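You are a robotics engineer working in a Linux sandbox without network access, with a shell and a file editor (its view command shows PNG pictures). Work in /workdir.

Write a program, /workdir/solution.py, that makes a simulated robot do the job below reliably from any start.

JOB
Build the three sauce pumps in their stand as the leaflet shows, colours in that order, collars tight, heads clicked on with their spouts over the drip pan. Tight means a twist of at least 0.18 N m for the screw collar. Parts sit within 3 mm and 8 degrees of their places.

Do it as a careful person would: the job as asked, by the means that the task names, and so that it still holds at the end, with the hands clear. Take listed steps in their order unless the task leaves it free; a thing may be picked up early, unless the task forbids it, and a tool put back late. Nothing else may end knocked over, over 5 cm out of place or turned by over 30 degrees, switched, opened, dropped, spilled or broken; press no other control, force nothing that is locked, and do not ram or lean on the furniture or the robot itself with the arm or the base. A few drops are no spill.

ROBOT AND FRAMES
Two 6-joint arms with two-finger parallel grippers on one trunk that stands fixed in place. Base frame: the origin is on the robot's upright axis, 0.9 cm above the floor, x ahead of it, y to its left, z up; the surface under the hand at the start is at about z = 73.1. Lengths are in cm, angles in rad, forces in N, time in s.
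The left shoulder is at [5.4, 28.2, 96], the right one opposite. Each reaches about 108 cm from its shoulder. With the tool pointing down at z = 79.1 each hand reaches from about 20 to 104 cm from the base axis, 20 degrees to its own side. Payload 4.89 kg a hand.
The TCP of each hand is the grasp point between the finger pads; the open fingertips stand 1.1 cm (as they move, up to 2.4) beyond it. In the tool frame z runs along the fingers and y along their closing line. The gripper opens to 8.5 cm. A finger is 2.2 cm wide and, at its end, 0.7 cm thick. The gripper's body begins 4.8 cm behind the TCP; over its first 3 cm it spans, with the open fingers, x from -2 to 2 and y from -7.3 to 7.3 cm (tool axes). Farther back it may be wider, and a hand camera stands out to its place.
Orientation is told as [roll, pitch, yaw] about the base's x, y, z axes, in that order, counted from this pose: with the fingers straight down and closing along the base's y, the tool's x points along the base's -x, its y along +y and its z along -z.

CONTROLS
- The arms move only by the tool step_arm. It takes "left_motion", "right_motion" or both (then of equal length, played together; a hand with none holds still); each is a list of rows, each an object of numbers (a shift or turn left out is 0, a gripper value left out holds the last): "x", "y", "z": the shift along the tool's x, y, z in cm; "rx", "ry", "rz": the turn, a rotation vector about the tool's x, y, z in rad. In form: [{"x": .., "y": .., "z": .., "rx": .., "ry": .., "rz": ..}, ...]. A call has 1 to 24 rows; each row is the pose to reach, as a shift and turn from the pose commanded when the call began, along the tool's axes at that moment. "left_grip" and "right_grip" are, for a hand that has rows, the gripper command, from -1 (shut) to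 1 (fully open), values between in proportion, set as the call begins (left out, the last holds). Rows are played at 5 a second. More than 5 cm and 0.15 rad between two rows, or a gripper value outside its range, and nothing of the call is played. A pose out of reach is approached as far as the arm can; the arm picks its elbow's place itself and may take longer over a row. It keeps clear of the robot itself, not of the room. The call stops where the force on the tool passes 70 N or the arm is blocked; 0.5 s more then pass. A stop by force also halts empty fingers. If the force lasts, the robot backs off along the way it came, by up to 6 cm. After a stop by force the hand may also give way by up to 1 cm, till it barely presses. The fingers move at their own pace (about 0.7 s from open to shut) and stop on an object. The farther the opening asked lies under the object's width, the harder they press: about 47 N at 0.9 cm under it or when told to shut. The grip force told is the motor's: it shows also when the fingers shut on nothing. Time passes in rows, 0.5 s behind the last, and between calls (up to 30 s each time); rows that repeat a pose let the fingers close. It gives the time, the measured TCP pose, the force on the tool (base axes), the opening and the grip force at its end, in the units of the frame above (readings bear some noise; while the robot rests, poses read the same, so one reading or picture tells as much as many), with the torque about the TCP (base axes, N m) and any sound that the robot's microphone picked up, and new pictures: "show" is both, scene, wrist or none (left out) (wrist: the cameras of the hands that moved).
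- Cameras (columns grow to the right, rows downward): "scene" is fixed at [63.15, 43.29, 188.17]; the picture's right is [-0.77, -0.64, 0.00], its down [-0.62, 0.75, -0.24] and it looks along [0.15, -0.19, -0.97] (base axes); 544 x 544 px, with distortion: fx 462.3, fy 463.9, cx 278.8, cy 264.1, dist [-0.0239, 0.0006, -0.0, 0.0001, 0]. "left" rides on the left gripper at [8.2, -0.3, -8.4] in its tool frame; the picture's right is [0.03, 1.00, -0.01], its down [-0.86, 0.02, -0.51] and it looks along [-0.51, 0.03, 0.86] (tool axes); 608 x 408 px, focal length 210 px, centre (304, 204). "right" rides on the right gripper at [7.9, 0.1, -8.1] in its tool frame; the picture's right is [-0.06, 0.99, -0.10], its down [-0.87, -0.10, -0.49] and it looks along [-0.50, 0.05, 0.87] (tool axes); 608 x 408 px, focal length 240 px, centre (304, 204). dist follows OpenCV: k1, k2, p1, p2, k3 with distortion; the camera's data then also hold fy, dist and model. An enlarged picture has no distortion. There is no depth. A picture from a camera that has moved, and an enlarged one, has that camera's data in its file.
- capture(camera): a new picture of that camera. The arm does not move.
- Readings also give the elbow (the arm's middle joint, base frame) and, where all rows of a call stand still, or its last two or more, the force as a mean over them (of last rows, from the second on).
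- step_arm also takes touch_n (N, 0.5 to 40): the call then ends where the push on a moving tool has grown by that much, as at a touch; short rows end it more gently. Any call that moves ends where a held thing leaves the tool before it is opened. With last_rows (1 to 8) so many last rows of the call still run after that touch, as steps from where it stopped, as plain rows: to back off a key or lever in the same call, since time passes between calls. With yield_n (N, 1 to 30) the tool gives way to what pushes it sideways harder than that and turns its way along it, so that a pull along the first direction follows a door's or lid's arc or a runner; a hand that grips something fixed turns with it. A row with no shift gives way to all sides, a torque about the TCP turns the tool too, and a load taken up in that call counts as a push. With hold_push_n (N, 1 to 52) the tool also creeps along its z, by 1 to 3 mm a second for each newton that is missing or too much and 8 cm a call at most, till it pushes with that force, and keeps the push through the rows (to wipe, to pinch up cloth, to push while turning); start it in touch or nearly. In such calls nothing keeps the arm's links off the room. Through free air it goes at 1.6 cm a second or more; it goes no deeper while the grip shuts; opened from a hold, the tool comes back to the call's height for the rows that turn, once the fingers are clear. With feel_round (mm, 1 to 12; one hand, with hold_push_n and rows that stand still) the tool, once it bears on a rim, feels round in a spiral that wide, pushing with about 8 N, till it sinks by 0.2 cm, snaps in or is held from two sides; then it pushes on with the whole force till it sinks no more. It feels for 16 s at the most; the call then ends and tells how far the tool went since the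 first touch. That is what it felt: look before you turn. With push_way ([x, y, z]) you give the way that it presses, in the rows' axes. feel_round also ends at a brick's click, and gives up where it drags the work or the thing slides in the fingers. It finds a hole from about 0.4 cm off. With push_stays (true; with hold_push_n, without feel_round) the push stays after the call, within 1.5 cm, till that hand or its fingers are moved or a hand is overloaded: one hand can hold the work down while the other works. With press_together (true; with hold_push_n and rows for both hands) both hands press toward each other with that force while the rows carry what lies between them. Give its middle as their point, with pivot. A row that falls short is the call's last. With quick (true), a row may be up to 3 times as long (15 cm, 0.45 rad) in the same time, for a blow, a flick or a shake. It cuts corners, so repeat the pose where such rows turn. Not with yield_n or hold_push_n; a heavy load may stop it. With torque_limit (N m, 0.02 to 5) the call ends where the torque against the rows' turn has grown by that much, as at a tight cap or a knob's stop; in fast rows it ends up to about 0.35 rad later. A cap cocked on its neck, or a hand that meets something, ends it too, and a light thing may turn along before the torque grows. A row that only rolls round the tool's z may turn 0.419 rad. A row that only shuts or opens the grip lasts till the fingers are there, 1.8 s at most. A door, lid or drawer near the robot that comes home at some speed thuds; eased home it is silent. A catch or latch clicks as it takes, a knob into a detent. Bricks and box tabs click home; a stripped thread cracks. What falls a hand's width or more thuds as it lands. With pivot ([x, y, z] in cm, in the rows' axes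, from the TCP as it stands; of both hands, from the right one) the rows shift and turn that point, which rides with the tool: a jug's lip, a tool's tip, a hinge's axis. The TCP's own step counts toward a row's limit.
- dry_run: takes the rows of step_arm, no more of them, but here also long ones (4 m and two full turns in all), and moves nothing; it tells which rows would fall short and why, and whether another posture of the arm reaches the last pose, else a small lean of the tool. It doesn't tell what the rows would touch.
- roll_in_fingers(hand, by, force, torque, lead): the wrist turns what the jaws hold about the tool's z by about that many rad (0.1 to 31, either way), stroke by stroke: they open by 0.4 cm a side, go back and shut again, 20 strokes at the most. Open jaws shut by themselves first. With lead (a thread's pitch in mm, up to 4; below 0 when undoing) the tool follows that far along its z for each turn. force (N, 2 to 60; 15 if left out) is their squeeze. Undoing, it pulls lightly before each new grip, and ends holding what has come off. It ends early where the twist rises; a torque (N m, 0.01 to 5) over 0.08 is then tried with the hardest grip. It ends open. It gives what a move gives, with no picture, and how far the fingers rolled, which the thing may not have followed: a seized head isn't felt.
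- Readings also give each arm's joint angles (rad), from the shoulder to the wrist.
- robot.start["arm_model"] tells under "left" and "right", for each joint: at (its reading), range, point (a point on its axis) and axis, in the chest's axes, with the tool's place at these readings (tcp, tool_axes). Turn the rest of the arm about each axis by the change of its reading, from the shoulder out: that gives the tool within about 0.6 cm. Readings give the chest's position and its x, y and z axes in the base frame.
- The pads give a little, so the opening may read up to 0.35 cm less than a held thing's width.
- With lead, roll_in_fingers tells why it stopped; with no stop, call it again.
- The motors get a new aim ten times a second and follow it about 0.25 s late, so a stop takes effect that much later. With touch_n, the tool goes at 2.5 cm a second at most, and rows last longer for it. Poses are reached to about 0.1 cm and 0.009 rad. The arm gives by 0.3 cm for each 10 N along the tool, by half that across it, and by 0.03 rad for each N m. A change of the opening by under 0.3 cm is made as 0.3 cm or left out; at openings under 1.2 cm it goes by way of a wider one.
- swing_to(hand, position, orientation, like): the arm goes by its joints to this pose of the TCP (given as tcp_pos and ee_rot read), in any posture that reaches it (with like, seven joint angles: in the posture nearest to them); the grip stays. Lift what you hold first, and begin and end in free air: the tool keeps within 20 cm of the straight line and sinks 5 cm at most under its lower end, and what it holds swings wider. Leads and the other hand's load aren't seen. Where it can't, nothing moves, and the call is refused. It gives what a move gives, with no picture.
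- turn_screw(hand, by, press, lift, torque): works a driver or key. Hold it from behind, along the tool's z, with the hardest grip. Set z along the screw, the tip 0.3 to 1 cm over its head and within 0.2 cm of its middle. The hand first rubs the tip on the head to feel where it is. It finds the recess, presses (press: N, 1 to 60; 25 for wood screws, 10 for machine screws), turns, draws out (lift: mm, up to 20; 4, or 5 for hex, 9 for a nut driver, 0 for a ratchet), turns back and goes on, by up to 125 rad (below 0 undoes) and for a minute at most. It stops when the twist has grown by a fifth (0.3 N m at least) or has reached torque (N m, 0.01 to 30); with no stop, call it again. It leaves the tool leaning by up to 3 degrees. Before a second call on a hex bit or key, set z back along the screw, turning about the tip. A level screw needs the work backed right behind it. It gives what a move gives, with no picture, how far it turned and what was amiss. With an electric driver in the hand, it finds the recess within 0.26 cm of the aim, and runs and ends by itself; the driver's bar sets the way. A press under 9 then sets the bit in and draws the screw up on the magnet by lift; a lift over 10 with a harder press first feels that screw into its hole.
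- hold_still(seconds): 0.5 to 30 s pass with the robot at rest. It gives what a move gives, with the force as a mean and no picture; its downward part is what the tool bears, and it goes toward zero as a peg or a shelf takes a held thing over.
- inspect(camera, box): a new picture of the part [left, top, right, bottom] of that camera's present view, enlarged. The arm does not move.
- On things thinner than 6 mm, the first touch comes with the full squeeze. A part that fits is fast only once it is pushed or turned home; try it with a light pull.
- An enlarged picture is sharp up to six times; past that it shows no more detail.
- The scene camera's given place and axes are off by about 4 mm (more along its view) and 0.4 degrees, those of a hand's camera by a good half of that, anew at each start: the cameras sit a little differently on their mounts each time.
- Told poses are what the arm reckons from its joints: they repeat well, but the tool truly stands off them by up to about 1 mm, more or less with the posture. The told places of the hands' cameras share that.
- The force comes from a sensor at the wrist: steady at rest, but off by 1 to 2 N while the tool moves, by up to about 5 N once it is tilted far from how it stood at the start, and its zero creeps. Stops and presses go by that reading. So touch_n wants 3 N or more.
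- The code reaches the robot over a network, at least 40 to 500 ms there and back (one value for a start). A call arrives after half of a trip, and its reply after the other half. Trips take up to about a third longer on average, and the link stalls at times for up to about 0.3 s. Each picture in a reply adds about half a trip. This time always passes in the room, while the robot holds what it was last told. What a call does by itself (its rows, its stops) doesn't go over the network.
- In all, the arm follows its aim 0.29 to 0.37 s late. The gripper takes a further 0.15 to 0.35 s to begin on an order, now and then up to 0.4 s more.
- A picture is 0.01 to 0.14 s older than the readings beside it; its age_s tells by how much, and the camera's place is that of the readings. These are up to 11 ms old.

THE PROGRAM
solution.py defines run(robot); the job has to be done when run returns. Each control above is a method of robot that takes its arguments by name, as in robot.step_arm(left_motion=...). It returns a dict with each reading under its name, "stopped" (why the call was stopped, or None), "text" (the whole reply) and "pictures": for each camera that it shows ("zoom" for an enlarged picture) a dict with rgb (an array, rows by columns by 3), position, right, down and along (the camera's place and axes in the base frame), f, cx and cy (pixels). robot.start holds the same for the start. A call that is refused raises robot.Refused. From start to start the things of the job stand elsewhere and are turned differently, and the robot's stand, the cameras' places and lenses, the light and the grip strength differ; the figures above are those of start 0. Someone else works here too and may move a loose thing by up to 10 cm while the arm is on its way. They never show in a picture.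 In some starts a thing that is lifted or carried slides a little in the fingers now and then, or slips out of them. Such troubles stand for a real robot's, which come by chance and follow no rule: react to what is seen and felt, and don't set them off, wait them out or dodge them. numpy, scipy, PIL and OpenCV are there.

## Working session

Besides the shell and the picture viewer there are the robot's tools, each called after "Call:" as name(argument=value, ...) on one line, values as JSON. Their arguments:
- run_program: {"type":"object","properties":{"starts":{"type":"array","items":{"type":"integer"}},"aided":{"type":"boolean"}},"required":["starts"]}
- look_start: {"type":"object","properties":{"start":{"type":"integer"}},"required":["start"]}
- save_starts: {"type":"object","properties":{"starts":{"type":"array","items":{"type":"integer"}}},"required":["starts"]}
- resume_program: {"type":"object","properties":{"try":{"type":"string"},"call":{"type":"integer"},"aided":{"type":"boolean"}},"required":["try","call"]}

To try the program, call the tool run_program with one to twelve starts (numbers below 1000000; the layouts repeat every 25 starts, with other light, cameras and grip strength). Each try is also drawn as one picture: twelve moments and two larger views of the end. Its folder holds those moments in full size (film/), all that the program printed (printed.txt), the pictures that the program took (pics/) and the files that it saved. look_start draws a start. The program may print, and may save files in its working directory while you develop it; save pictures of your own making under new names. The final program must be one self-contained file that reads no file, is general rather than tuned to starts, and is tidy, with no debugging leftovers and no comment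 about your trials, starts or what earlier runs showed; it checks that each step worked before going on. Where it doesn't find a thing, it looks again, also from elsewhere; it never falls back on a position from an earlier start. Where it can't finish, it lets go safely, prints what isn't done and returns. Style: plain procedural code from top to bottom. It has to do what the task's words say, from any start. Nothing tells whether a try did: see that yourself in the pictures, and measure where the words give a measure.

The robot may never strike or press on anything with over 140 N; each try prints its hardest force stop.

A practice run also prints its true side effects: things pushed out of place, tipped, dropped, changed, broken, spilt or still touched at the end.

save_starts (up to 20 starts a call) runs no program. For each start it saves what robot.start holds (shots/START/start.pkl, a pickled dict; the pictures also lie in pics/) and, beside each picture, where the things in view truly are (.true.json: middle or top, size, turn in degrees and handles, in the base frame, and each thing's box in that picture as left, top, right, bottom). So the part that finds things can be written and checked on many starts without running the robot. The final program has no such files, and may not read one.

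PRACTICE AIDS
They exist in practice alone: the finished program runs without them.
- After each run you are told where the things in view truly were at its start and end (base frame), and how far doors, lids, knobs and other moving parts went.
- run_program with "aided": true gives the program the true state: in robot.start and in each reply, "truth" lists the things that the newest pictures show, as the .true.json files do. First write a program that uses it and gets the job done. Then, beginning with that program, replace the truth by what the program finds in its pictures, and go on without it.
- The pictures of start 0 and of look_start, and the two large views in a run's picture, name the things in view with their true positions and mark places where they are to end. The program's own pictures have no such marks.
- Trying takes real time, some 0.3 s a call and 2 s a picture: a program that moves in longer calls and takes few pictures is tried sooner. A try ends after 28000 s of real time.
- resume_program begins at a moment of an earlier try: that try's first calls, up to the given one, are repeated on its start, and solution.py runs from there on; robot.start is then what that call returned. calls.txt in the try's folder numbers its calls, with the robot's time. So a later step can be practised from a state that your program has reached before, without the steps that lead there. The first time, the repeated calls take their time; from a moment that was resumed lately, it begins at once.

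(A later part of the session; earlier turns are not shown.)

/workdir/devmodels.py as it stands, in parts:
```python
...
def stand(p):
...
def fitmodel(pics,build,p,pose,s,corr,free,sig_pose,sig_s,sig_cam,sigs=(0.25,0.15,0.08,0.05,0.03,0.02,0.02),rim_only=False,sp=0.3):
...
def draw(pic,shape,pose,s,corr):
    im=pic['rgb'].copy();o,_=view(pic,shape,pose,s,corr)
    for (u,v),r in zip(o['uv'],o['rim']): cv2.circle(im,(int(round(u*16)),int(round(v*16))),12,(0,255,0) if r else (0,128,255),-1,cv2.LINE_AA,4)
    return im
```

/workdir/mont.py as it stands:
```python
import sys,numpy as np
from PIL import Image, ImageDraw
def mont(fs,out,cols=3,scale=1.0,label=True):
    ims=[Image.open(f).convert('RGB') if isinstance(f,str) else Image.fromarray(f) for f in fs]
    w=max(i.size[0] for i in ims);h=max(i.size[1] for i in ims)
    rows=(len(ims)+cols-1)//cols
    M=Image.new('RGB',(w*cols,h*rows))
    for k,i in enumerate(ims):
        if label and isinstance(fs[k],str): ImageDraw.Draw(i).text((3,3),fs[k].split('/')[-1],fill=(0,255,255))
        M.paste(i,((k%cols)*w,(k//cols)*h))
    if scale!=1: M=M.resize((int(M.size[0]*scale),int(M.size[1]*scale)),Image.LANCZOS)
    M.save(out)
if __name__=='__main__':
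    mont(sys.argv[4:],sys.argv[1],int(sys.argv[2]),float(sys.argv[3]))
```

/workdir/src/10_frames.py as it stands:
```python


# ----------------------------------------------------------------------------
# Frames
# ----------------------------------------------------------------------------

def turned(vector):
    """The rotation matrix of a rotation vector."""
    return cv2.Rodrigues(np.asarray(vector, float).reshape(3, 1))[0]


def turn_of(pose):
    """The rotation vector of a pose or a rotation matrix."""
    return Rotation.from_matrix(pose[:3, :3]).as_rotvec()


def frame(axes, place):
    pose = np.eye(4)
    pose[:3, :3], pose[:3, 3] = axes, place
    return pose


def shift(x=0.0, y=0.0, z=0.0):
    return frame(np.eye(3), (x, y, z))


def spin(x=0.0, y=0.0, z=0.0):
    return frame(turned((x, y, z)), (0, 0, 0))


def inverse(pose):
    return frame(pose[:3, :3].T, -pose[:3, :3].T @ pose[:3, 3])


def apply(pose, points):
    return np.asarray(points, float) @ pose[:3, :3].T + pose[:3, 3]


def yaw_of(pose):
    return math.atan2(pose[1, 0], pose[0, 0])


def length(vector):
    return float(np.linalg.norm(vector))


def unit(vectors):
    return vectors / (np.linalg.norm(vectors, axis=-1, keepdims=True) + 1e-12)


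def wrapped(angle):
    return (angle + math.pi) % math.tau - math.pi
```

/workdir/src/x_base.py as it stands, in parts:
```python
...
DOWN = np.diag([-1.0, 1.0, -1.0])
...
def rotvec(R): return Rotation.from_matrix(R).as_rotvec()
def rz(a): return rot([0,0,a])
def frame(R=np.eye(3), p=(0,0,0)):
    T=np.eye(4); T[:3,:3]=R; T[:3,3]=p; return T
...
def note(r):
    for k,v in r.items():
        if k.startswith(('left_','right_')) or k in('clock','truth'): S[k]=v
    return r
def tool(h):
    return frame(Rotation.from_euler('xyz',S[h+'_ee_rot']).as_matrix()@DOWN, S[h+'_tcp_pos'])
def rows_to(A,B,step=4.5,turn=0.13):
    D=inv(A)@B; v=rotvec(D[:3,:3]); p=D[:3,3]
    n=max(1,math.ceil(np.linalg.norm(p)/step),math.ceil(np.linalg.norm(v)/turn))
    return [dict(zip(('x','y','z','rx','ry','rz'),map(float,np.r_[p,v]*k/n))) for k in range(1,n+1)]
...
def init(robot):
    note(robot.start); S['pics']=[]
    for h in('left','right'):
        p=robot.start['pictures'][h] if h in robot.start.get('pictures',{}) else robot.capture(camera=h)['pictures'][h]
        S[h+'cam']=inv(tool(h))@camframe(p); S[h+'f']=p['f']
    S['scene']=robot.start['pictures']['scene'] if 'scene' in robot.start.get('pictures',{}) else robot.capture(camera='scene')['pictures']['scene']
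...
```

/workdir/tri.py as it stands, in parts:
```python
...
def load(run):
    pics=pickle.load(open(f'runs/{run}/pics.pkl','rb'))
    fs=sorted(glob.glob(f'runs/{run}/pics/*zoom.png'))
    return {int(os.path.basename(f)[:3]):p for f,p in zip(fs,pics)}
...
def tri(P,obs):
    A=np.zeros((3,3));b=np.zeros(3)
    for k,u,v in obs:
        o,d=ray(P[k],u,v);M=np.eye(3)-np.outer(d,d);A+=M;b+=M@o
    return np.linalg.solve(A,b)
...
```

View /workdir/tmp/a.png

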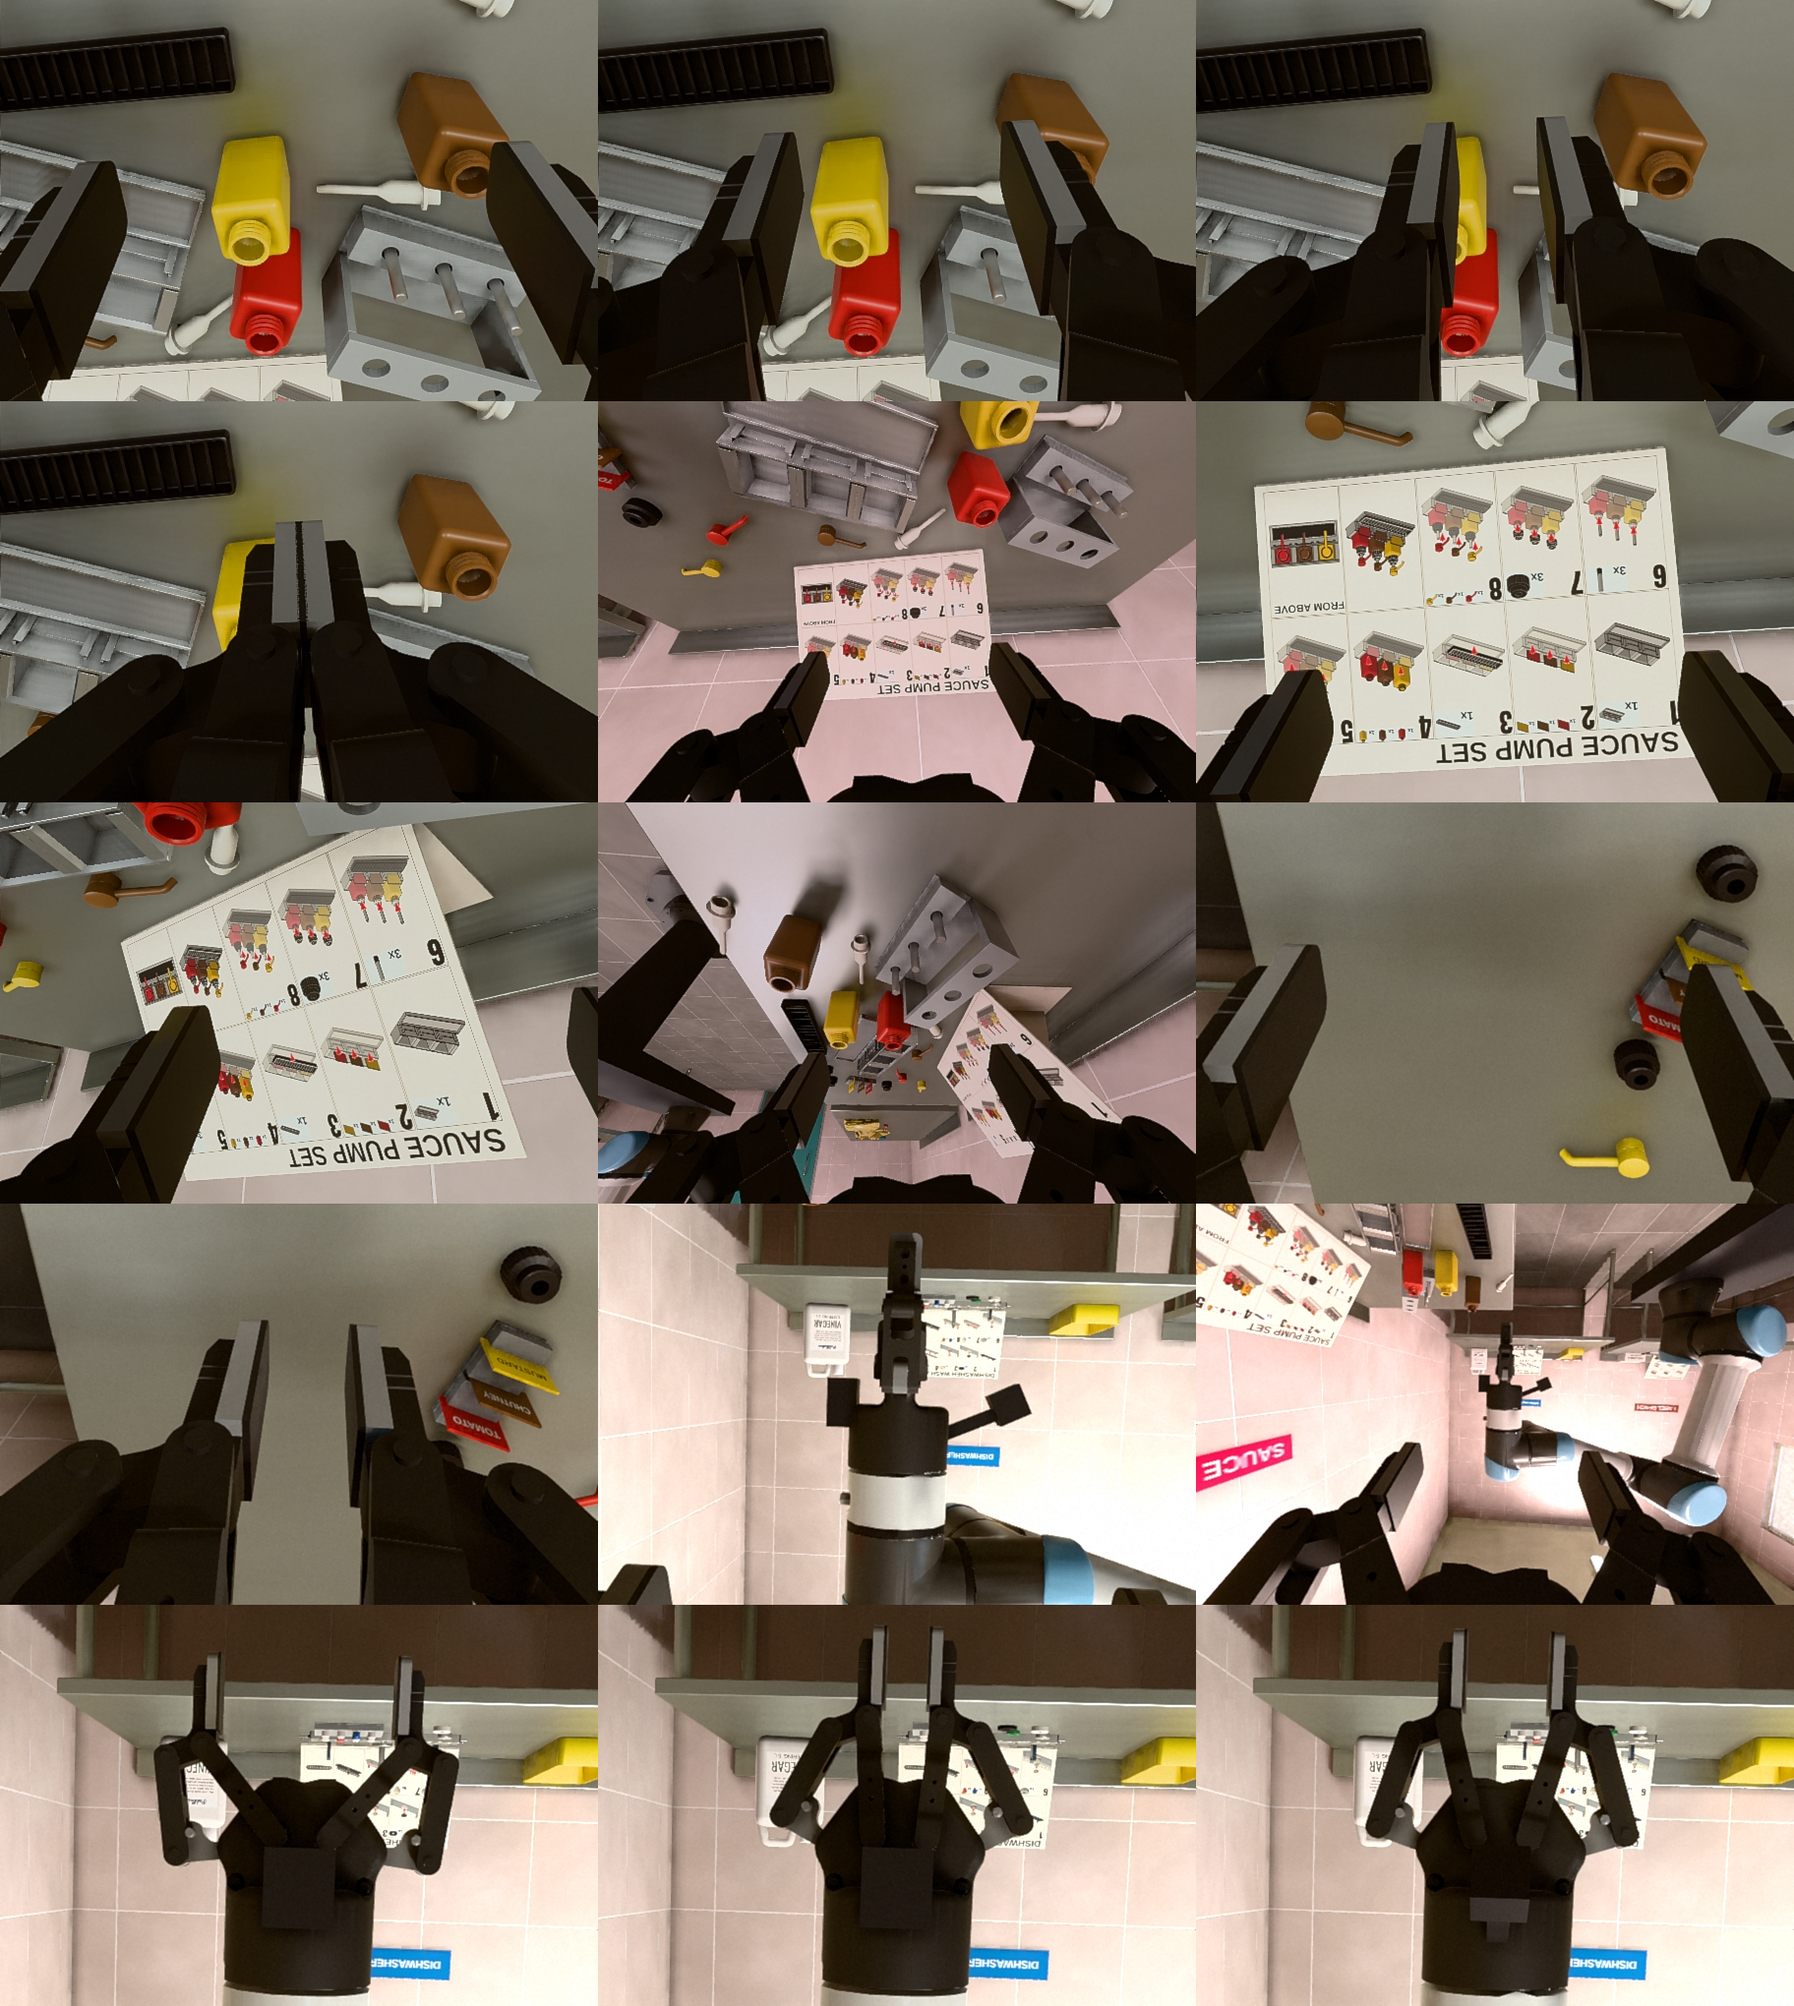

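```bash
cd /workdir; cat > src/x4.py <<'EOF'
def ik(h,T):
    sg=1 if h=='left' else -1
    d=T[:3,3]-24.2*T[:3,2]-[6,42*sg,96]; lat=-sg*13.4
    r=math.sqrt(d[0]**2+d[1]**2-lat**2); psi=math.atan2(d[1],d[0])-math.atan2(lat,r)
    M=rz(-psi)@T[:3,:3]@DOWN; a=math.asin(-M[1,2]); phi=math.atan2(M[0,2],M[2,2]); b=math.atan2(M[1,0],M[1,1])
    u,z=r-10*math.cos(phi),d[2]+10*math.sin(phi)
    q3=math.acos((u*u+z*z-42.5**2-39.2**2)/(2*42.5*39.2)); q2=math.atan2(u,z)-math.atan2(39.2*math.sin(q3),42.5+39.2*math.cos(q3))
    return np.array([-sg*psi,q2,0,q3,q2+q3-phi,math.pi/2+sg*a,sg*b])
def run(robot):
    init(robot); h='left'; C=[tool(h)]; log=open('log.txt','w')
    def go(T,tag,step=4.5,hold=0,**kw):
        rows=rows_to(C[0],T,step); rows+=[rows[-1]]*hold
        r=note(robot.step_arm(left_motion=rows,**kw)); C[0]=T.copy()
        M=tool(h)
        print('%-10s'%tag,r['clock'],np.round(M[:3,3]-T[:3,3],2),np.round(rotvec(M[:3,:3]@T[:3,:3].T)*1e3),np.round((np.array(r['left_joint angles'])-ik(h,T))*1e3)[[0,1,3,4,5,6]],r['left_contact_force'],file=log)
    T=frame(rz(1.2)@DOWN,[66,18,100]); go(T,'big'); go(T,'same'); go(T,'same',hold=4)
    for k in range(6): T[0,3]+=.03; go(T,'x+.03')
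    for k in range(6): T[1,3]+=.03; go(T,'y+.03')
    for k in range(3): T[2,3]-=.3; go(T,'z-.3')
    for k in range(3): T[2,3]-=1; go(T,'z-1 slow',.1)
    for k in range(3): T[2,3]+=1; go(T,'z+1 slow',.1)
    for k in range(3): T[2,3]-=1; go(T,'z-1 touch',.2,touch_n=5)
    for k in range(3): T[2,3]+=1; go(T,'z+1 fast')
    for k in range(3): T[2,3]-=1; T[0,3]-=.03; go(T,'z-1 x-.03',.3,hold=2)
    for k in range(3): T[0,3]-=.3; go(T,'x-.3',hold=2)
    for k in range(3): T[1,3]-=.3; go(T,'y-.3',hold=2)
    T=frame(rz(-1.2)@DOWN,[70,0,95]); go(T,'big',hold=2)
    for k in range(3): T[2,3]-=1; go(T,'z-1 slow',.1)
    for k in range(6): T[2,3]-=.1; go(T,'z-.1',.05)
    log.close()
EOF
cat src/x_base.py src/x4.py > solution.py
```

```text
(no output)
```

Call:
run_program(starts=[6], aided=true)

```text
start 6: the program ran to its end; ended at 73 s after 49 calls; force stops 0; side effects: none; picture: runs/007_start6/film.png
truly, at the start (base frame, cm): pump stand middle [83.6, 22.8, 76.5], turned 53.0 degrees; pump bottle middle [66.3, 49.9, 79.4], turned -110.0 degrees; pump barrel middle [94.9, 51.7, 75.1], turned 97.0 degrees; pump plunger middle [79.8, 58.8, 78.1], turned -89.0 degrees; name plate middle [73.9, -2.3, 76.7], turned -92.0 degrees; pump bottle middle [73.8, 70.3, 79.4], turned -174.0 degrees; pump barrel middle [85.1, 71.1, 75.1], turned 170.0 degrees; pump plunger middle [79.9, 53.5, 78.1], turned -28.0 degrees; name plate middle [77.2, -2.9, 76.7], turned -92.0 degrees; pump bottle middle [67.1, 42.1, 79.4], turned -3.0 degrees; pump barrel middle [89.9, 40.4, 75.1], turned 93.0 degrees; pump plunger middle [80.0, 48.3, 78.1], turned 151.0 degrees; name plate middle [70.6, -2.1, 76.7], turned -92.0 degrees; drip pan middle [66.2, 13.9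, 75.1], turned -95.0 degrees; screw collar middle [93.7, 3.3, 75.6], turned -59.0 degrees; pump head middle [102.7, -10.5, 75.4], turned 173.0 degrees
truly, at the end (base frame, cm): pump stand middle [83.6, 22.8, 76.5], turned 53.0 degrees; pump bottle middle [66.3, 49.9, 79.4], turned -110.0 degrees; pump barrel middle [94.9, 51.7, 75.1], turned 97.0 degrees; pump plunger middle [79.8, 58.8, 78.1], turned -89.0 degrees; name plate middle [73.9, -2.3, 76.7], turned -92.0 degrees; pump bottle middle [73.8, 70.3, 79.4], turned -174.0 degrees; pump barrel middle [85.1, 71.1, 75.1], turned 170.0 degrees; pump plunger middle [79.9, 53.5, 78.1], turned -28.0 degrees; name plate middle [77.2, -2.9, 76.7], turned -92.0 degrees; pump bottle middle [67.1, 42.1, 79.4], turned -3.0 degrees; pump barrel middle [89.9, 40.4, 75.1], turned 93.0 degrees; pump plunger middle [80.0, 48.3, 78.1], turned 151.0 degrees; name plate middle [70.6, -2.1, 76.7], turned -92.0 degrees; drip pan middle [66.2, 13.9, 75.1], turned -95.0 degrees; screw collar middle [93.7, 3.3, 75.6], turned -59.0 degrees; pump head middle [102.7, -10.5, 75.4], turned 173.0 degrees
```

```bash
cd /workdir; sed -e 's/  */ /g; s/\. / /g; s/\.\]/]/g' runs/007*/log.txt
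```

```text
big 2.8 [ 0.01 -0.01 0 ] [-3 -1 1] [-1 -1 2 3 -2 0] [0.0, 0.6, 0.3]
same 3.6 [-0.01 -0.01 0.04] [-1 -3 -1] [ 1 -3 4 6 0 0] [0.4, -0.2, -0.1]
same 5.2 [-0.01 -0.01 0.04] [-1 -3 -1] [-1 -3 4 6 0 0] [0.1, -0.1, 0.0]
x+.03 6.1 [-0.04 -0.01 0.04] [-1 -3 -1] [-1 -4 5 6 0 0] [0.1, -0.1, -0.1]
x+.03 6.9 [ 0.01 -0.01 0.01] [-1 -3 -1] [-0 -2 2 5 0 1] [0.1, -0.2, -0.1]
x+.03 7.8 [-0.02 -0.01 0.02] [-1 -3 -1] [-0 -3 4 6 0 1] [-0.3, 0.2, -0.1]
x+.03 8.6 [-0.05 -0.01 0.02] [-1 -3 -1] [-0 -3 5 6 0 1] [0.1, 0.0, 0.0]
x+.03 9.5 [ 0.02 -0.01 0.03] [-1 -3 -1] [-0 -1 3 6 0 -1] [0.2, 0.5, -0.2]
x+.03 10.3 [ 0 -0.01 0.04] [-1 -3 -1] [-0 -3 4 6 0 -1] [-0.1, 0.3, 0.1]
y+.03 11.2 [ 0 -0.04 0.04] [-1 -3 -1] [ 0 -3 4 6 0 -1] [0.1, 0.4, 0.1]
y+.03 12.0 [-0.01 0.03 0.03] [-1 -3 -1] [-1 -2 4 6 0 -0] [0.0, 0.3, 0.2]
y+.03 12.8 [-0.01 -0 0.03] [-1 -3 -1] [-1 -2 4 6 0 0] [0.2, 0.4, 0.1]
y+.03 13.7 [-0.01 -0.03 0.03] [-1 -3 -1] [-0 -2 4 6 0 1] [0.0, 0.4, 0.1]
y+.03 14.5 [0 0.01 0.01] [-1 -3 -1] [-1 -3 5 6 0 -1] [-0.1, 0.4, -0.1]
y+.03 15.4 [ 0 -0.02 0.01] [-1 -3 -1] [-0 -3 3 6 0 -0] [0.1, 0.3, -0.1]
z-.3 16.2 [-0.02 0.02 -0.01] [-1 -3 -1] [-0 -2 4 5 0 -0] [-0.2, 0.5, 0.3]
z-.3 17.1 [-0.03 0.01 0 ] [-1 -3 -1] [-0 -2 4 4 0 -0] [-0.1, -0.3, 0.2]
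z-.3 17.9 [-0.02 -0.01 -0.03] [-1 -3 -1] [-0 -3 4 6 0 -0] [0.7, -0.1, 0.1]
z-1 slow 20.6 [ 0.04 -0.01 0.04] [-1 -3 -1] [-0 -1 2 4 0 -0] [0.0, 0.7, 0.5]
z-1 slow 23.2 [ 0.01 -0.01 -0.05] [-1 -3 -1] [ 1 -1 3 6 0 -0] [0.6, 0.4, 0.2]
z-1 slow 25.8 [ 0.03 -0.02 -0.02] [-1 -3 -1] [ 1 -1 2 6 0 -0] [0.3, 0.2, -0.1]
z+1 slow 28.5 [-0.02 -0.03 -0.02] [-1 -3 -1] [ 1 -2 3 6 0 -0] [0.2, 0.3, -0.7]
z+1 slow 31.1 [-0.02 -0.04 -0.02] [-1 -3 -1] [ 1 -1 5 8 0 -0] [0.5, -0.3, -0.1]
z+1 slow 33.8 [-0.02 -0.05 -0 ] [-1 -3 -1] [ 1 -3 4 6 0 -0] [0.2, 0.1, -0.1]
z-1 touch 35.4 [-0.01 -0.02 -0.02] [-1 -3 -1] [ 1 -1 4 6 0 -0] [-0.5, 0.6, -0.5]
z-1 touch 37.1 [-0.01 -0.04 0.01] [-1 -3 -1] [ 1 -2 3 6 0 -0] [0.2, -0.2, 0.2]
z-1 touch 38.7 [ 0 -0.02 0.01] [-1 -3 -1] [ 1 -3 2 6 0 -0] [0.2, 0.4, 0.3]
z+1 fast 39.6 [-0.03 -0.01 0.01] [-2 -5 -1] [ 1 -2 5 6 0 -0] [0.0, 0.4, -0.7]
z+1 fast 40.4 [-0.02 -0.02 -0 ] [-2 -5 -1] [ 1 -3 5 8 0 -0] [0.2, 0.0, -0.3]
z+1 fast 41.2 [-0.04 -0.03 -0.05] [-1 -3 -1] [ 1 -3 6 6 0 -0] [0.7, 0.0, -1.0]
z-1 x-.03 43.1 [ 0.02 -0.02 0.04] [-1 -3 -1] [ 1 -2 3 5 0 -0] [0.1, 0.4, 0.2]
z-1 x-.03 44.9 [ 0.05 -0.04 -0.02] [-1 -3 -1] [ 0 -1 1 6 0 -1] [0.4, 0.2, -0.2]
z-1 x-.03 46.8 [-0.01 0.02 0.01] [-1 -3 -1] [ 0 -2 4 7 0 -1] [0.3, -0.2, -0.4]
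x-.3 48.0 [-0.03 -0 0.03] [-1 -3 -1] [-0 -2 4 5 0 1] [-0.2, 0.4, 0.0]
x-.3 49.3 [-0.02 -0.04 -0.01] [-1 -3 -1] [ 1 -2 5 6 0 -0] [0.6, 0.8, 0.3]
x-.3 50.5 [-0.01 0.03 0.01] [-1 -3 -1] [-0 -3 5 6 0 -1] [0.8, 0.0, 0.0]
y-.3 51.8 [0.01 0.04 0.01] [-1 -3 -1] [-1 -2 4 7 0 -1] [0.2, 0.3, -0.3]
y-.3 53.0 [ 0.03 0.02 -0 ] [-1 -3 -1] [-0 -1 3 6 0 1] [0.0, 0.1, -0.5]
y-.3 54.2 [ 0.05 0.04 -0 ] [-1 -3 -1] [-0 -2 4 5 0 -1] [-0.1, 0.4, -0.2]
big 59.1 [-0.02 -0.05 0.01] [1 0 3] [ 2 0 -2 -2 2 3] [0.1, 0.6, 0.2]
z-1 slow 61.7 [ 0.03 -0.02 0.01] [1 0 3] [ 0 1 -4 -3 2 3] [0.5, 0.4, -0.3]
z-1 slow 64.4 [ 0.05 -0.02 0 ] [1 0 3] [ 0 3 -4 -3 2 3] [1.1, 0.2, -0.1]
z-1 slow 67.0 [ 0.05 -0 0.02] [1 0 3] [ 0 2 -6 -3 2 3] [0.9, -0.1, -0.2]
z-.1 68.1 [ 0.04 -0.04 0.04] [1 0 3] [ 0 2 -5 -4 2 3] [0.7, -0.1, 0.3]
z-.1 69.1 [ 0.05 -0.01 0.02] [1 0 3] [ 0 3 -5 -4 2 3] [0.1, 0.3, 0.0]
z-.1 70.2 [ 0.04 -0.03 0.01] [1 0 3] [ 0 2 -4 -5 2 3] [-0.4, 0.6, 0.9]
z-.1 71.2 [ 0.04 -0.01 -0 ] [1 0 3] [ 0 2 -4 -5 2 3] [0.4, 0.0, 0.8]
z-.1 72.3 [ 0.06 -0.03 0.01] [1 0 3] [ 0 1 -5 -4 2 3] [0.5, 0.9, 0.3]
z-.1 73.3 [ 0.06 -0.02 0.02] [1 0 3] [ 0 3 -4 -4 2 3] [0.3, 0.6, 0.2]
```

```bash
cd /workdir
cat > m2.py <<'EOF'
from devmodels import *
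from tri import load
from mont import mont
import pickle
I=np.eye(4);sp=[1,1,1,.002,.002,.1];sc=[.3]*3+[.01]*3
P0=dict(P_stand,yf=.17,yb=6.97,gy=-.25,tz=1.5,gz=4.2,ty1=-1.65,ty2=-1.33)
out={}
for run,(x,y,z,yaw,L) in {'006_start12':(83.8,16.4,74.3,-111,24.6),'006_start8':(87.9,16.5,74.6,-94,23.2),'006_start6':(83.6,22.8,74.1,53,23.7)}.items():
    A=pickle.load(open(f'runs/{run}/pics.pkl','rb'));P=[q for q in A if q['tag'].startswith('stand')]
    print(run,z,L/25)
    p,pose,s,corr=fitmodel(P[::2],stand,P0,shift(x,y,z)@spin(z=math.radians(yaw)),L/25,I,[],sp,.0003,sc)
    p,pose,s,corr=fitmodel(P,stand,P0,pose,s,corr,[],sp,.03,sc,sigs=(.06,.04,.03,.02))
    p,pose,s,corr=fitmodel(P,stand,P0,pose,s,corr,[k for k in P0 if k not in('H','pi','yf')],sp,.03,sc,sigs=(.06,.04,.03,.02,.015))
    out[run]=(p,pose,s,corr)
pickle.dump(out,open('tmp/standfit.pkl','wb'))
EOF
time python3 m2.py
```

```text
006_start12 74.3 0.9840000000000001
inl 0.55 rms 0.0227 pos [83.789 16.383 74.351] rot [  -0.14    0.16 -110.58] s 0.9832 corr [-0.067 -0.003  0.141] [-0.0043  0.0017  0.0039]
inl 0.62 rms 0.0229 pos [83.795 16.379 74.345] rot [-7.0000e-02  4.0000e-02 -1.1059e+02] s 0.9823 corr [-0.067 -0.002  0.166] [-0.0041  0.0016  0.0037]
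inl 0.61 rms 0.0151 pos [83.817 16.372 74.307] rot [-1.4000e-01  8.0000e-02 -1.1055e+02] s 0.9825 corr [-0.059 -0.035  0.193] [-0.005   0.0016  0.0032]
{'H': 5.0, 'yf': 0.17, 'yb': 6.924, 't': 0.255, 'w': 0.543, 'zc': 4.188, 'z0': 0.457, 'pw': 2.712, 'ch': 0.405, 'pi': 8.0, 'tx': 12.087, 'ty0': -7.33, 'ty1': -1.677, 'ty2': -1.332, 'tz': 1.566, 'g0': 3.095, 'g1': 3.396, 'gy': -0.27, 'lz': 2.707, 'gz': 4.189, 'l0': 2.61, 'ly': -0.568}
006_start8 74.6 0.9279999999999999
inl 0.52 rms 0.0226 pos [87.858 16.484 74.556] rot [-1.000e-02 -3.000e-02 -9.386e+01] s 0.9279 corr [-0.293 -0.207  0.036] [0.0013 0.0017 0.0051]
inl 0.61 rms 0.0225 pos [87.861 16.49  74.559] rot [ 6.000e-02 -1.000e-01 -9.385e+01] s 0.9278 corr [-0.289 -0.192  0.032] [0.0017 0.0018 0.0044]
inl 0.58 rms 0.0155 pos [87.868 16.493 74.514] rot [ -0.14   0.19 -93.86] s 0.9295 corr [-0.278 -0.229  0.032] [0.0008 0.0015 0.0048]
{'H': 5.0, 'yf': 0.17, 'yb': 6.929, 't': 0.259, 'w': 0.522, 'zc': 3.895, 'z0': 0.39, 'pw': 2.705, 'ch': 0.41, 'pi': 8.0, 'tx': 12.108, 'ty0': -7.321, 'ty1': -1.681, 'ty2': -1.33, 'tz': 1.562, 'g0': 3.092, 'g1': 3.395, 'gy': -0.313, 'lz': 2.754, 'gz': 4.196, 'l0': 2.61, 'ly': -0.565}
006_start6 74.1 0.948
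inl 0.51 rms 0.0222 pos [83.533 22.81  73.969] rot [ 0.62  0.35 52.71] s 0.9475 corr [0.05  0.066 0.424] [0.0009 0.0036 0.0018]
inl 0.58 rms 0.0218 pos [83.533 22.814 73.964] rot [ 0.65  0.36 52.69] s 0.9474 corr [0.052 0.076 0.432] [0.0014 0.0034 0.0024]
inl 0.58 rms 0.0154 pos [83.581 22.783 73.96 ] rot [-0.    0.1  52.63] s 0.9476 corr [0.06  0.077 0.447] [0.0019 0.0033 0.0027]
{'H': 5.0, 'yf': 0.17, 'yb': 7.001, 't': 0.302, 'w': 0.59, 'zc': 4.539, 'z0': 0.949, 'pw': 2.823, 'ch': 0.29, 'pi': 8.0, 'tx': 12.118, 'ty0': -7.189, 'ty1': -1.574, 'ty2': -1.246, 'tz': 1.503, 'g0': 3.082, 'g1': 3.425, 'gy': -0.237, 'lz': 2.497, 'gz': 4.098, 'l0': 2.608, 'ly': -0.502}
real	0m33.863s
user	0m35.606s
sys	0m0.516s
```

```bash
cd /workdir; cat > m3.py <<'EOF'
from devmodels import *
from mont import mont
import pickle
out=pickle.load(open('tmp/standfit.pkl','rb'));ims=[]
for run,ks in (('006_start8',(2,3,9)),('006_start6',(2,3,13))):
    A=pickle.load(open(f'runs/{run}/pics.pkl','rb'));P=[q for q in A if q['tag'].startswith('stand')]
    p,pose,s,corr=out[run];sh=stand(out['006_start8'][0])
    ims+=[draw(P[k],sh,pose,s,corr) for k in ks]
mont(ims,'tmp/a.png')
EOF
python3 m3.py
```

```text
(no output)
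```

View /workdir/tmp/a.png

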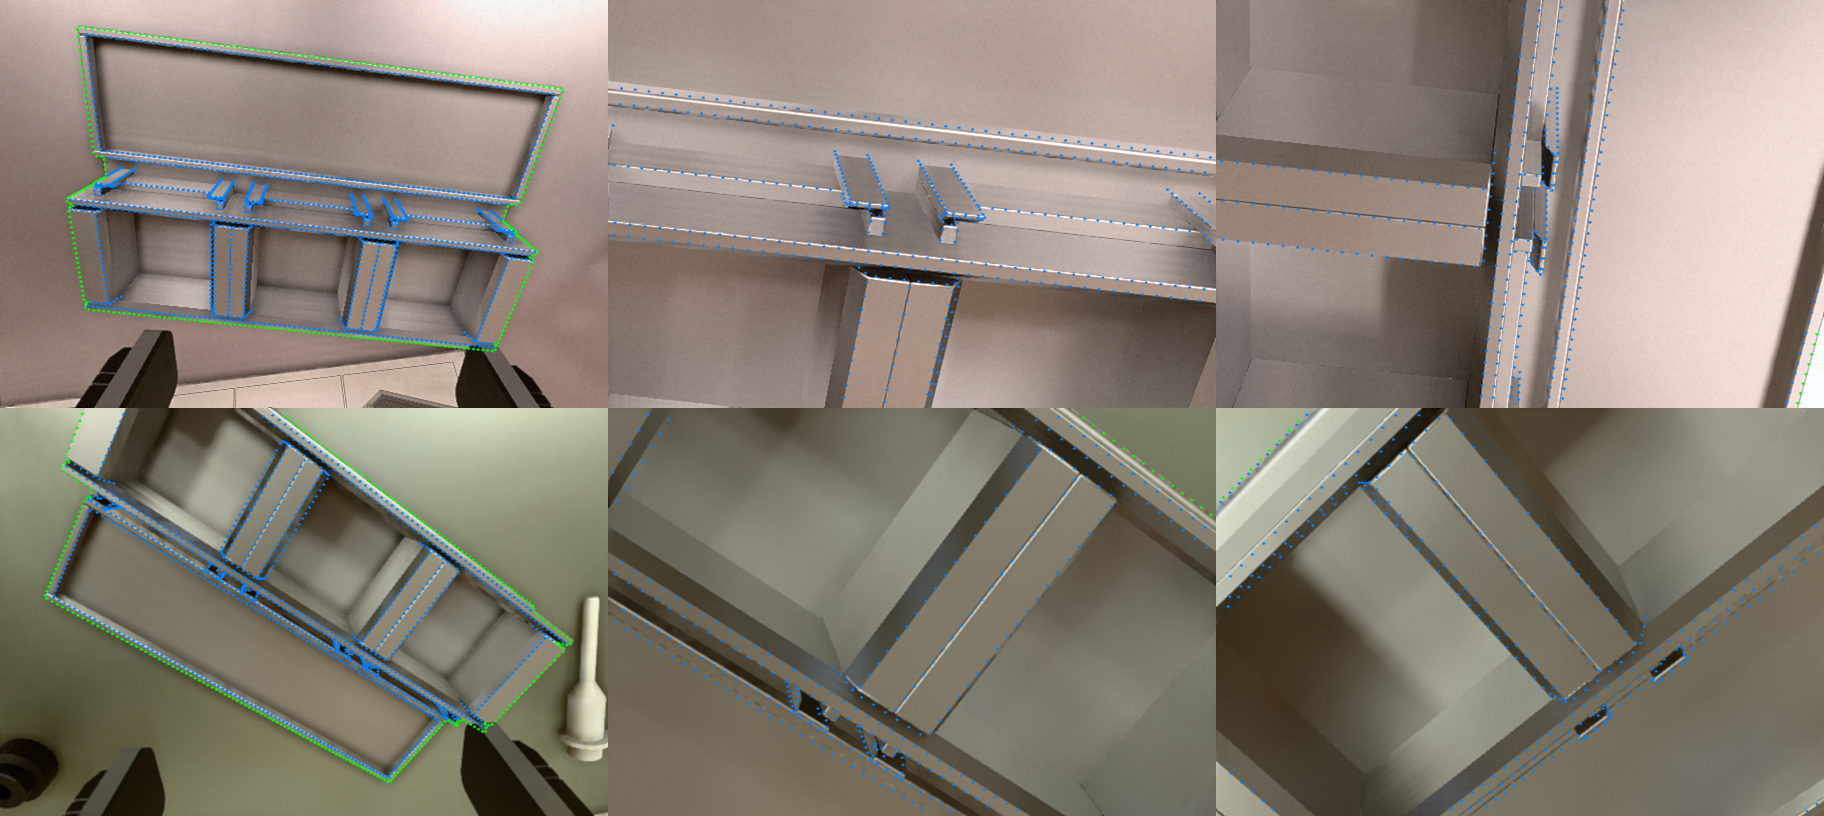

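```bash
cd /workdir; cat > m4.py <<'EOF'
from devmodels import *
from tri import load
from mont import mont
import pickle
I=np.eye(4);sc=[.3]*3+[.01]*3;Z=[0]*6
P0=dict(P_stand,yf=.15,yb=6.95,pw=2.78,ch=.32,tz=1.55,tx=12.1,ty0=-7.27,ty1=-1.65,ty2=-1.3,gy=-.28,ly=-.56,lz=2.7,gz=4.2,z0=.5)
A=list(load('003_start4').values());tag=lambda *t:[q for q in A if q['tag'] in t]
s=.944;z=73.6;R=math.radians
_,pose,_,corr=fitmodel(tag('stand'),stand,P0,shift(83.1,28.3,z)@spin(z=R(105)),s,I,[],[1,1,0,0,0,.1],0,sc)
ims=[];flat=[1,1,0,0,0,.1]
def do(name,pics,b,p,pose,sp,fixed=(),show=(0,1),c=None,scam=Z,ss=s,sigs=(.25,.2,.15,.1,.07,.05,.03,.02,.02)):
    print(name)
    p,pose,_,c=fitmodel(pics,b,p,pose,ss,corr if c is None else c,[k for k in p if k not in fixed],sp,0,scam,sigs=sigs)
    for k in show: ims.append(draw(pics[k],b(p),pose,ss,c))
    return c
do('bottle',tag('bottle','neck'),bottle,P_bottle,shift(69.3,71.6,z)@spin(z=R(-87)),flat,show=(2,5))
pb=shift(74.7,56.0,74.5)@spin(z=R(11))@spin(x=R(84))@shift(z=-5.55*s)
do('barrel',[tag('barrel')[k] for k in(0,1,3)],barrel,P_barrel,pb,[1,1,1,.1,.1,0],fixed=('z0',),show=(0,))
do('plunger',tag('plunger1'),plunger,P_plunger,shift(83.9,53.6,77.6-3.75*s),[1,1,0,.02,.02,0],show=(1,))
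do('pan',tag('pan'),pan,P_pan,shift(66.6,24.4,z)@spin(z=R(-83)),flat,show=(1,))
cr=do('collar',tag('collar'),collar,P_collar,shift(84.9,3.3,z),flat,c=I,scam=[.3,.3,.3,.002,.002,.002],fixed=('r',),show=(1,))
do('head',tag('head'),head,P_head,shift(74,-15.1,z)@spin(z=R(125))@shift(y=3.07*s),[1,1,.01,.02,.02,.1],c=cr,show=(3,5))
do('plate',tag('plate'),plate,P_plate,shift(88.5,-14,76.1-2.1*s)@spin(z=R(-67)),[1,1,1,.05,.02,.1],c=cr,fixed=('H',),show=())
do('block',tag('plate'),block,P_block,shift(88.3,-13.6,z)@spin(z=R(-67)),flat,c=cr,show=(3,5),sigs=(.4,.3,.25,.2,.15,.1,.07,.05,.03,.02))
out=pickle.load(open('tmp/standfit.pkl','rb'))
for run,(x,y,yaw) in {'006_start12':(89.2,52.2,-114),'006_start8':(87.5,46.2,-121.8),'006_start6':(79.9,53.5,-89)}.items():
    B=[q for q in pickle.load(open(f'runs/{run}/pics.pkl','rb')) if q['tag']=='rack'];_,ps,ss,c=out[run]
    do('rack',B,rack,P_rack,shift(x,y,ps[2,3])@spin(z=R(yaw)),flat,c=c,ss=ss,show=(2,3) if run[-1]=='8' else (),sigs=(.4,.3,.25,.2,.15,.1,.07,.05,.03,.02))
mont(ims,'tmp/a.png')
EOF
time python3 m4.py | sed 's/ corr.*//'
```

```text
inl 0.49 rms 0.0232 pos [83.065 28.27  73.6  ] rot [  0.     0.   105.49] s 0.944
bottle
inl 0.73 rms 0.0198 pos [69.232 71.626 73.6  ] rot [ -0.    0.  -87.3] s 0.944
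{'a': 2.665, 'r': 0.63, 'rb': 0.723, 'H': 9.462, 'n': 1.568, 'T': 11.009, 'i': 1.139}
barrel
inl 0.76 rms 0.0146 pos [73.904 61.092 74.041] rot [83.76  6.23  7.33] s 0.944
{'z0': 0.0, 'rt': 0.374, 'z1': 5.558, 'rb': 1.051, 'z2': 6.787, 'z3': 9.569, 'rf': 1.562, 'z4': 9.579, 'rn': 1.049, 'i': 0.78}
plunger
inl 0.51 rms 0.0103 pos [83.91  53.608 74.059] rot [-0.04  0.06 -0.  ] s 0.944
{'r': 0.6, 'T': 7.532, 'c': 0.143, 'rt': 0.48}
pan
inl 0.79 rms 0.0135 pos [66.504 24.395 73.6  ] rot [  0.    -0.   -83.32] s 0.944
{'a': 11.924, 'b': 2.507, 'H': 1.84, 'r': 0.284, 'c': 0.1}
collar
inl 0.76 rms 0.017 pos [84.895  3.296 73.6  ] rot [0.   0.   1.77] s 0.944
{'r': 2.08, 'z1': 1.771, 'r2': 1.487, 'z2': 2.05, 'T': 3.074, 'i': 1.41}
head
inl 0.79 rms 0.0159 pos [ 71.653 -16.726  73.604] rot [-1.0000e-02 -1.5000e-01  1.2492e+02] s 0.944
{'r0': 1.48, 'z1': 1.039, 'r1': 1.594, 'z2': 2.432, 's0': 1.75, 'y1': -6.519, 's1': 1.731, 'y2': -7.361, 's2': 0.635, 'rs': 0.433, 'rs2': 0.427}
plate
inl 0.63 rms 0.0165 pos [ 88.534 -13.926  74.079] rot [  2.07  -1.85 -67.59] s 0.944
{'a': 3.009, 'b': -0.005, 'H': 4.2}
block
inl 0.53 rms 0.0171 pos [ 88.492 -13.943  73.6  ] rot [  0.    -0.   -67.63] s 0.944
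{'a': 2.46, 'L': 5.421, 'z0': 0.546, 'g': 0.002, 'pi': 3.457, 'H': 1.745}
rack
inl 0.75 rms 0.0151 pos [89.192 52.156 74.307] rot [   0.     -0.   -113.74] s 0.9825
{'L': 8.983, 'H': 10.193, 'z0': 0.404, 'y0': -2.251, 'y5': 8.458, 'y1': -2.001, 'y2': 1.989, 'h': 3.016, 'y3': 3.498, 'y4': 8.485, 't': 0.007, 'w': 0.817, 'r0': 0.83, 'r1': 1.207, 'pi': 5.5, 'yh': 5.992}
rack
inl 0.71 rms 0.0188 pos [87.466 46.242 74.514] rot [   0.     -0.   -121.99] s 0.9295
{'L': 8.986, 'H': 10.172, 'z0': 0.454, 'y0': -2.282, 'y5': 8.393, 'y1': -2.005, 'y2': 1.989, 'h': 2.99, 'y3': 3.5, 'y4': 8.483, 't': 0.012, 'w': 0.032, 'r0': 0.826, 'r1': 1.204, 'pi': 5.499, 'yh': 5.992}
rack
inl 0.67 rms 0.0189 pos [79.847 53.481 73.96 ] rot [  0.    -0.   -88.98] s 0.9476
{'L': 8.989, 'H': 10.17, 'z0': 0.433, 'y0': -2.273, 'y5': 8.43, 'y1': -2.014, 'y2': 2.01, 'h': 2.974, 'y3': 3.496, 'y4': 8.5, 't': 0.01, 'w': 0.758, 'r0': 0.824, 'r1': 1.199, 'pi': 5.504, 'yh': 5.994}
real	0m26.255s
user	0m31.569s
sys	0m0.467s
```

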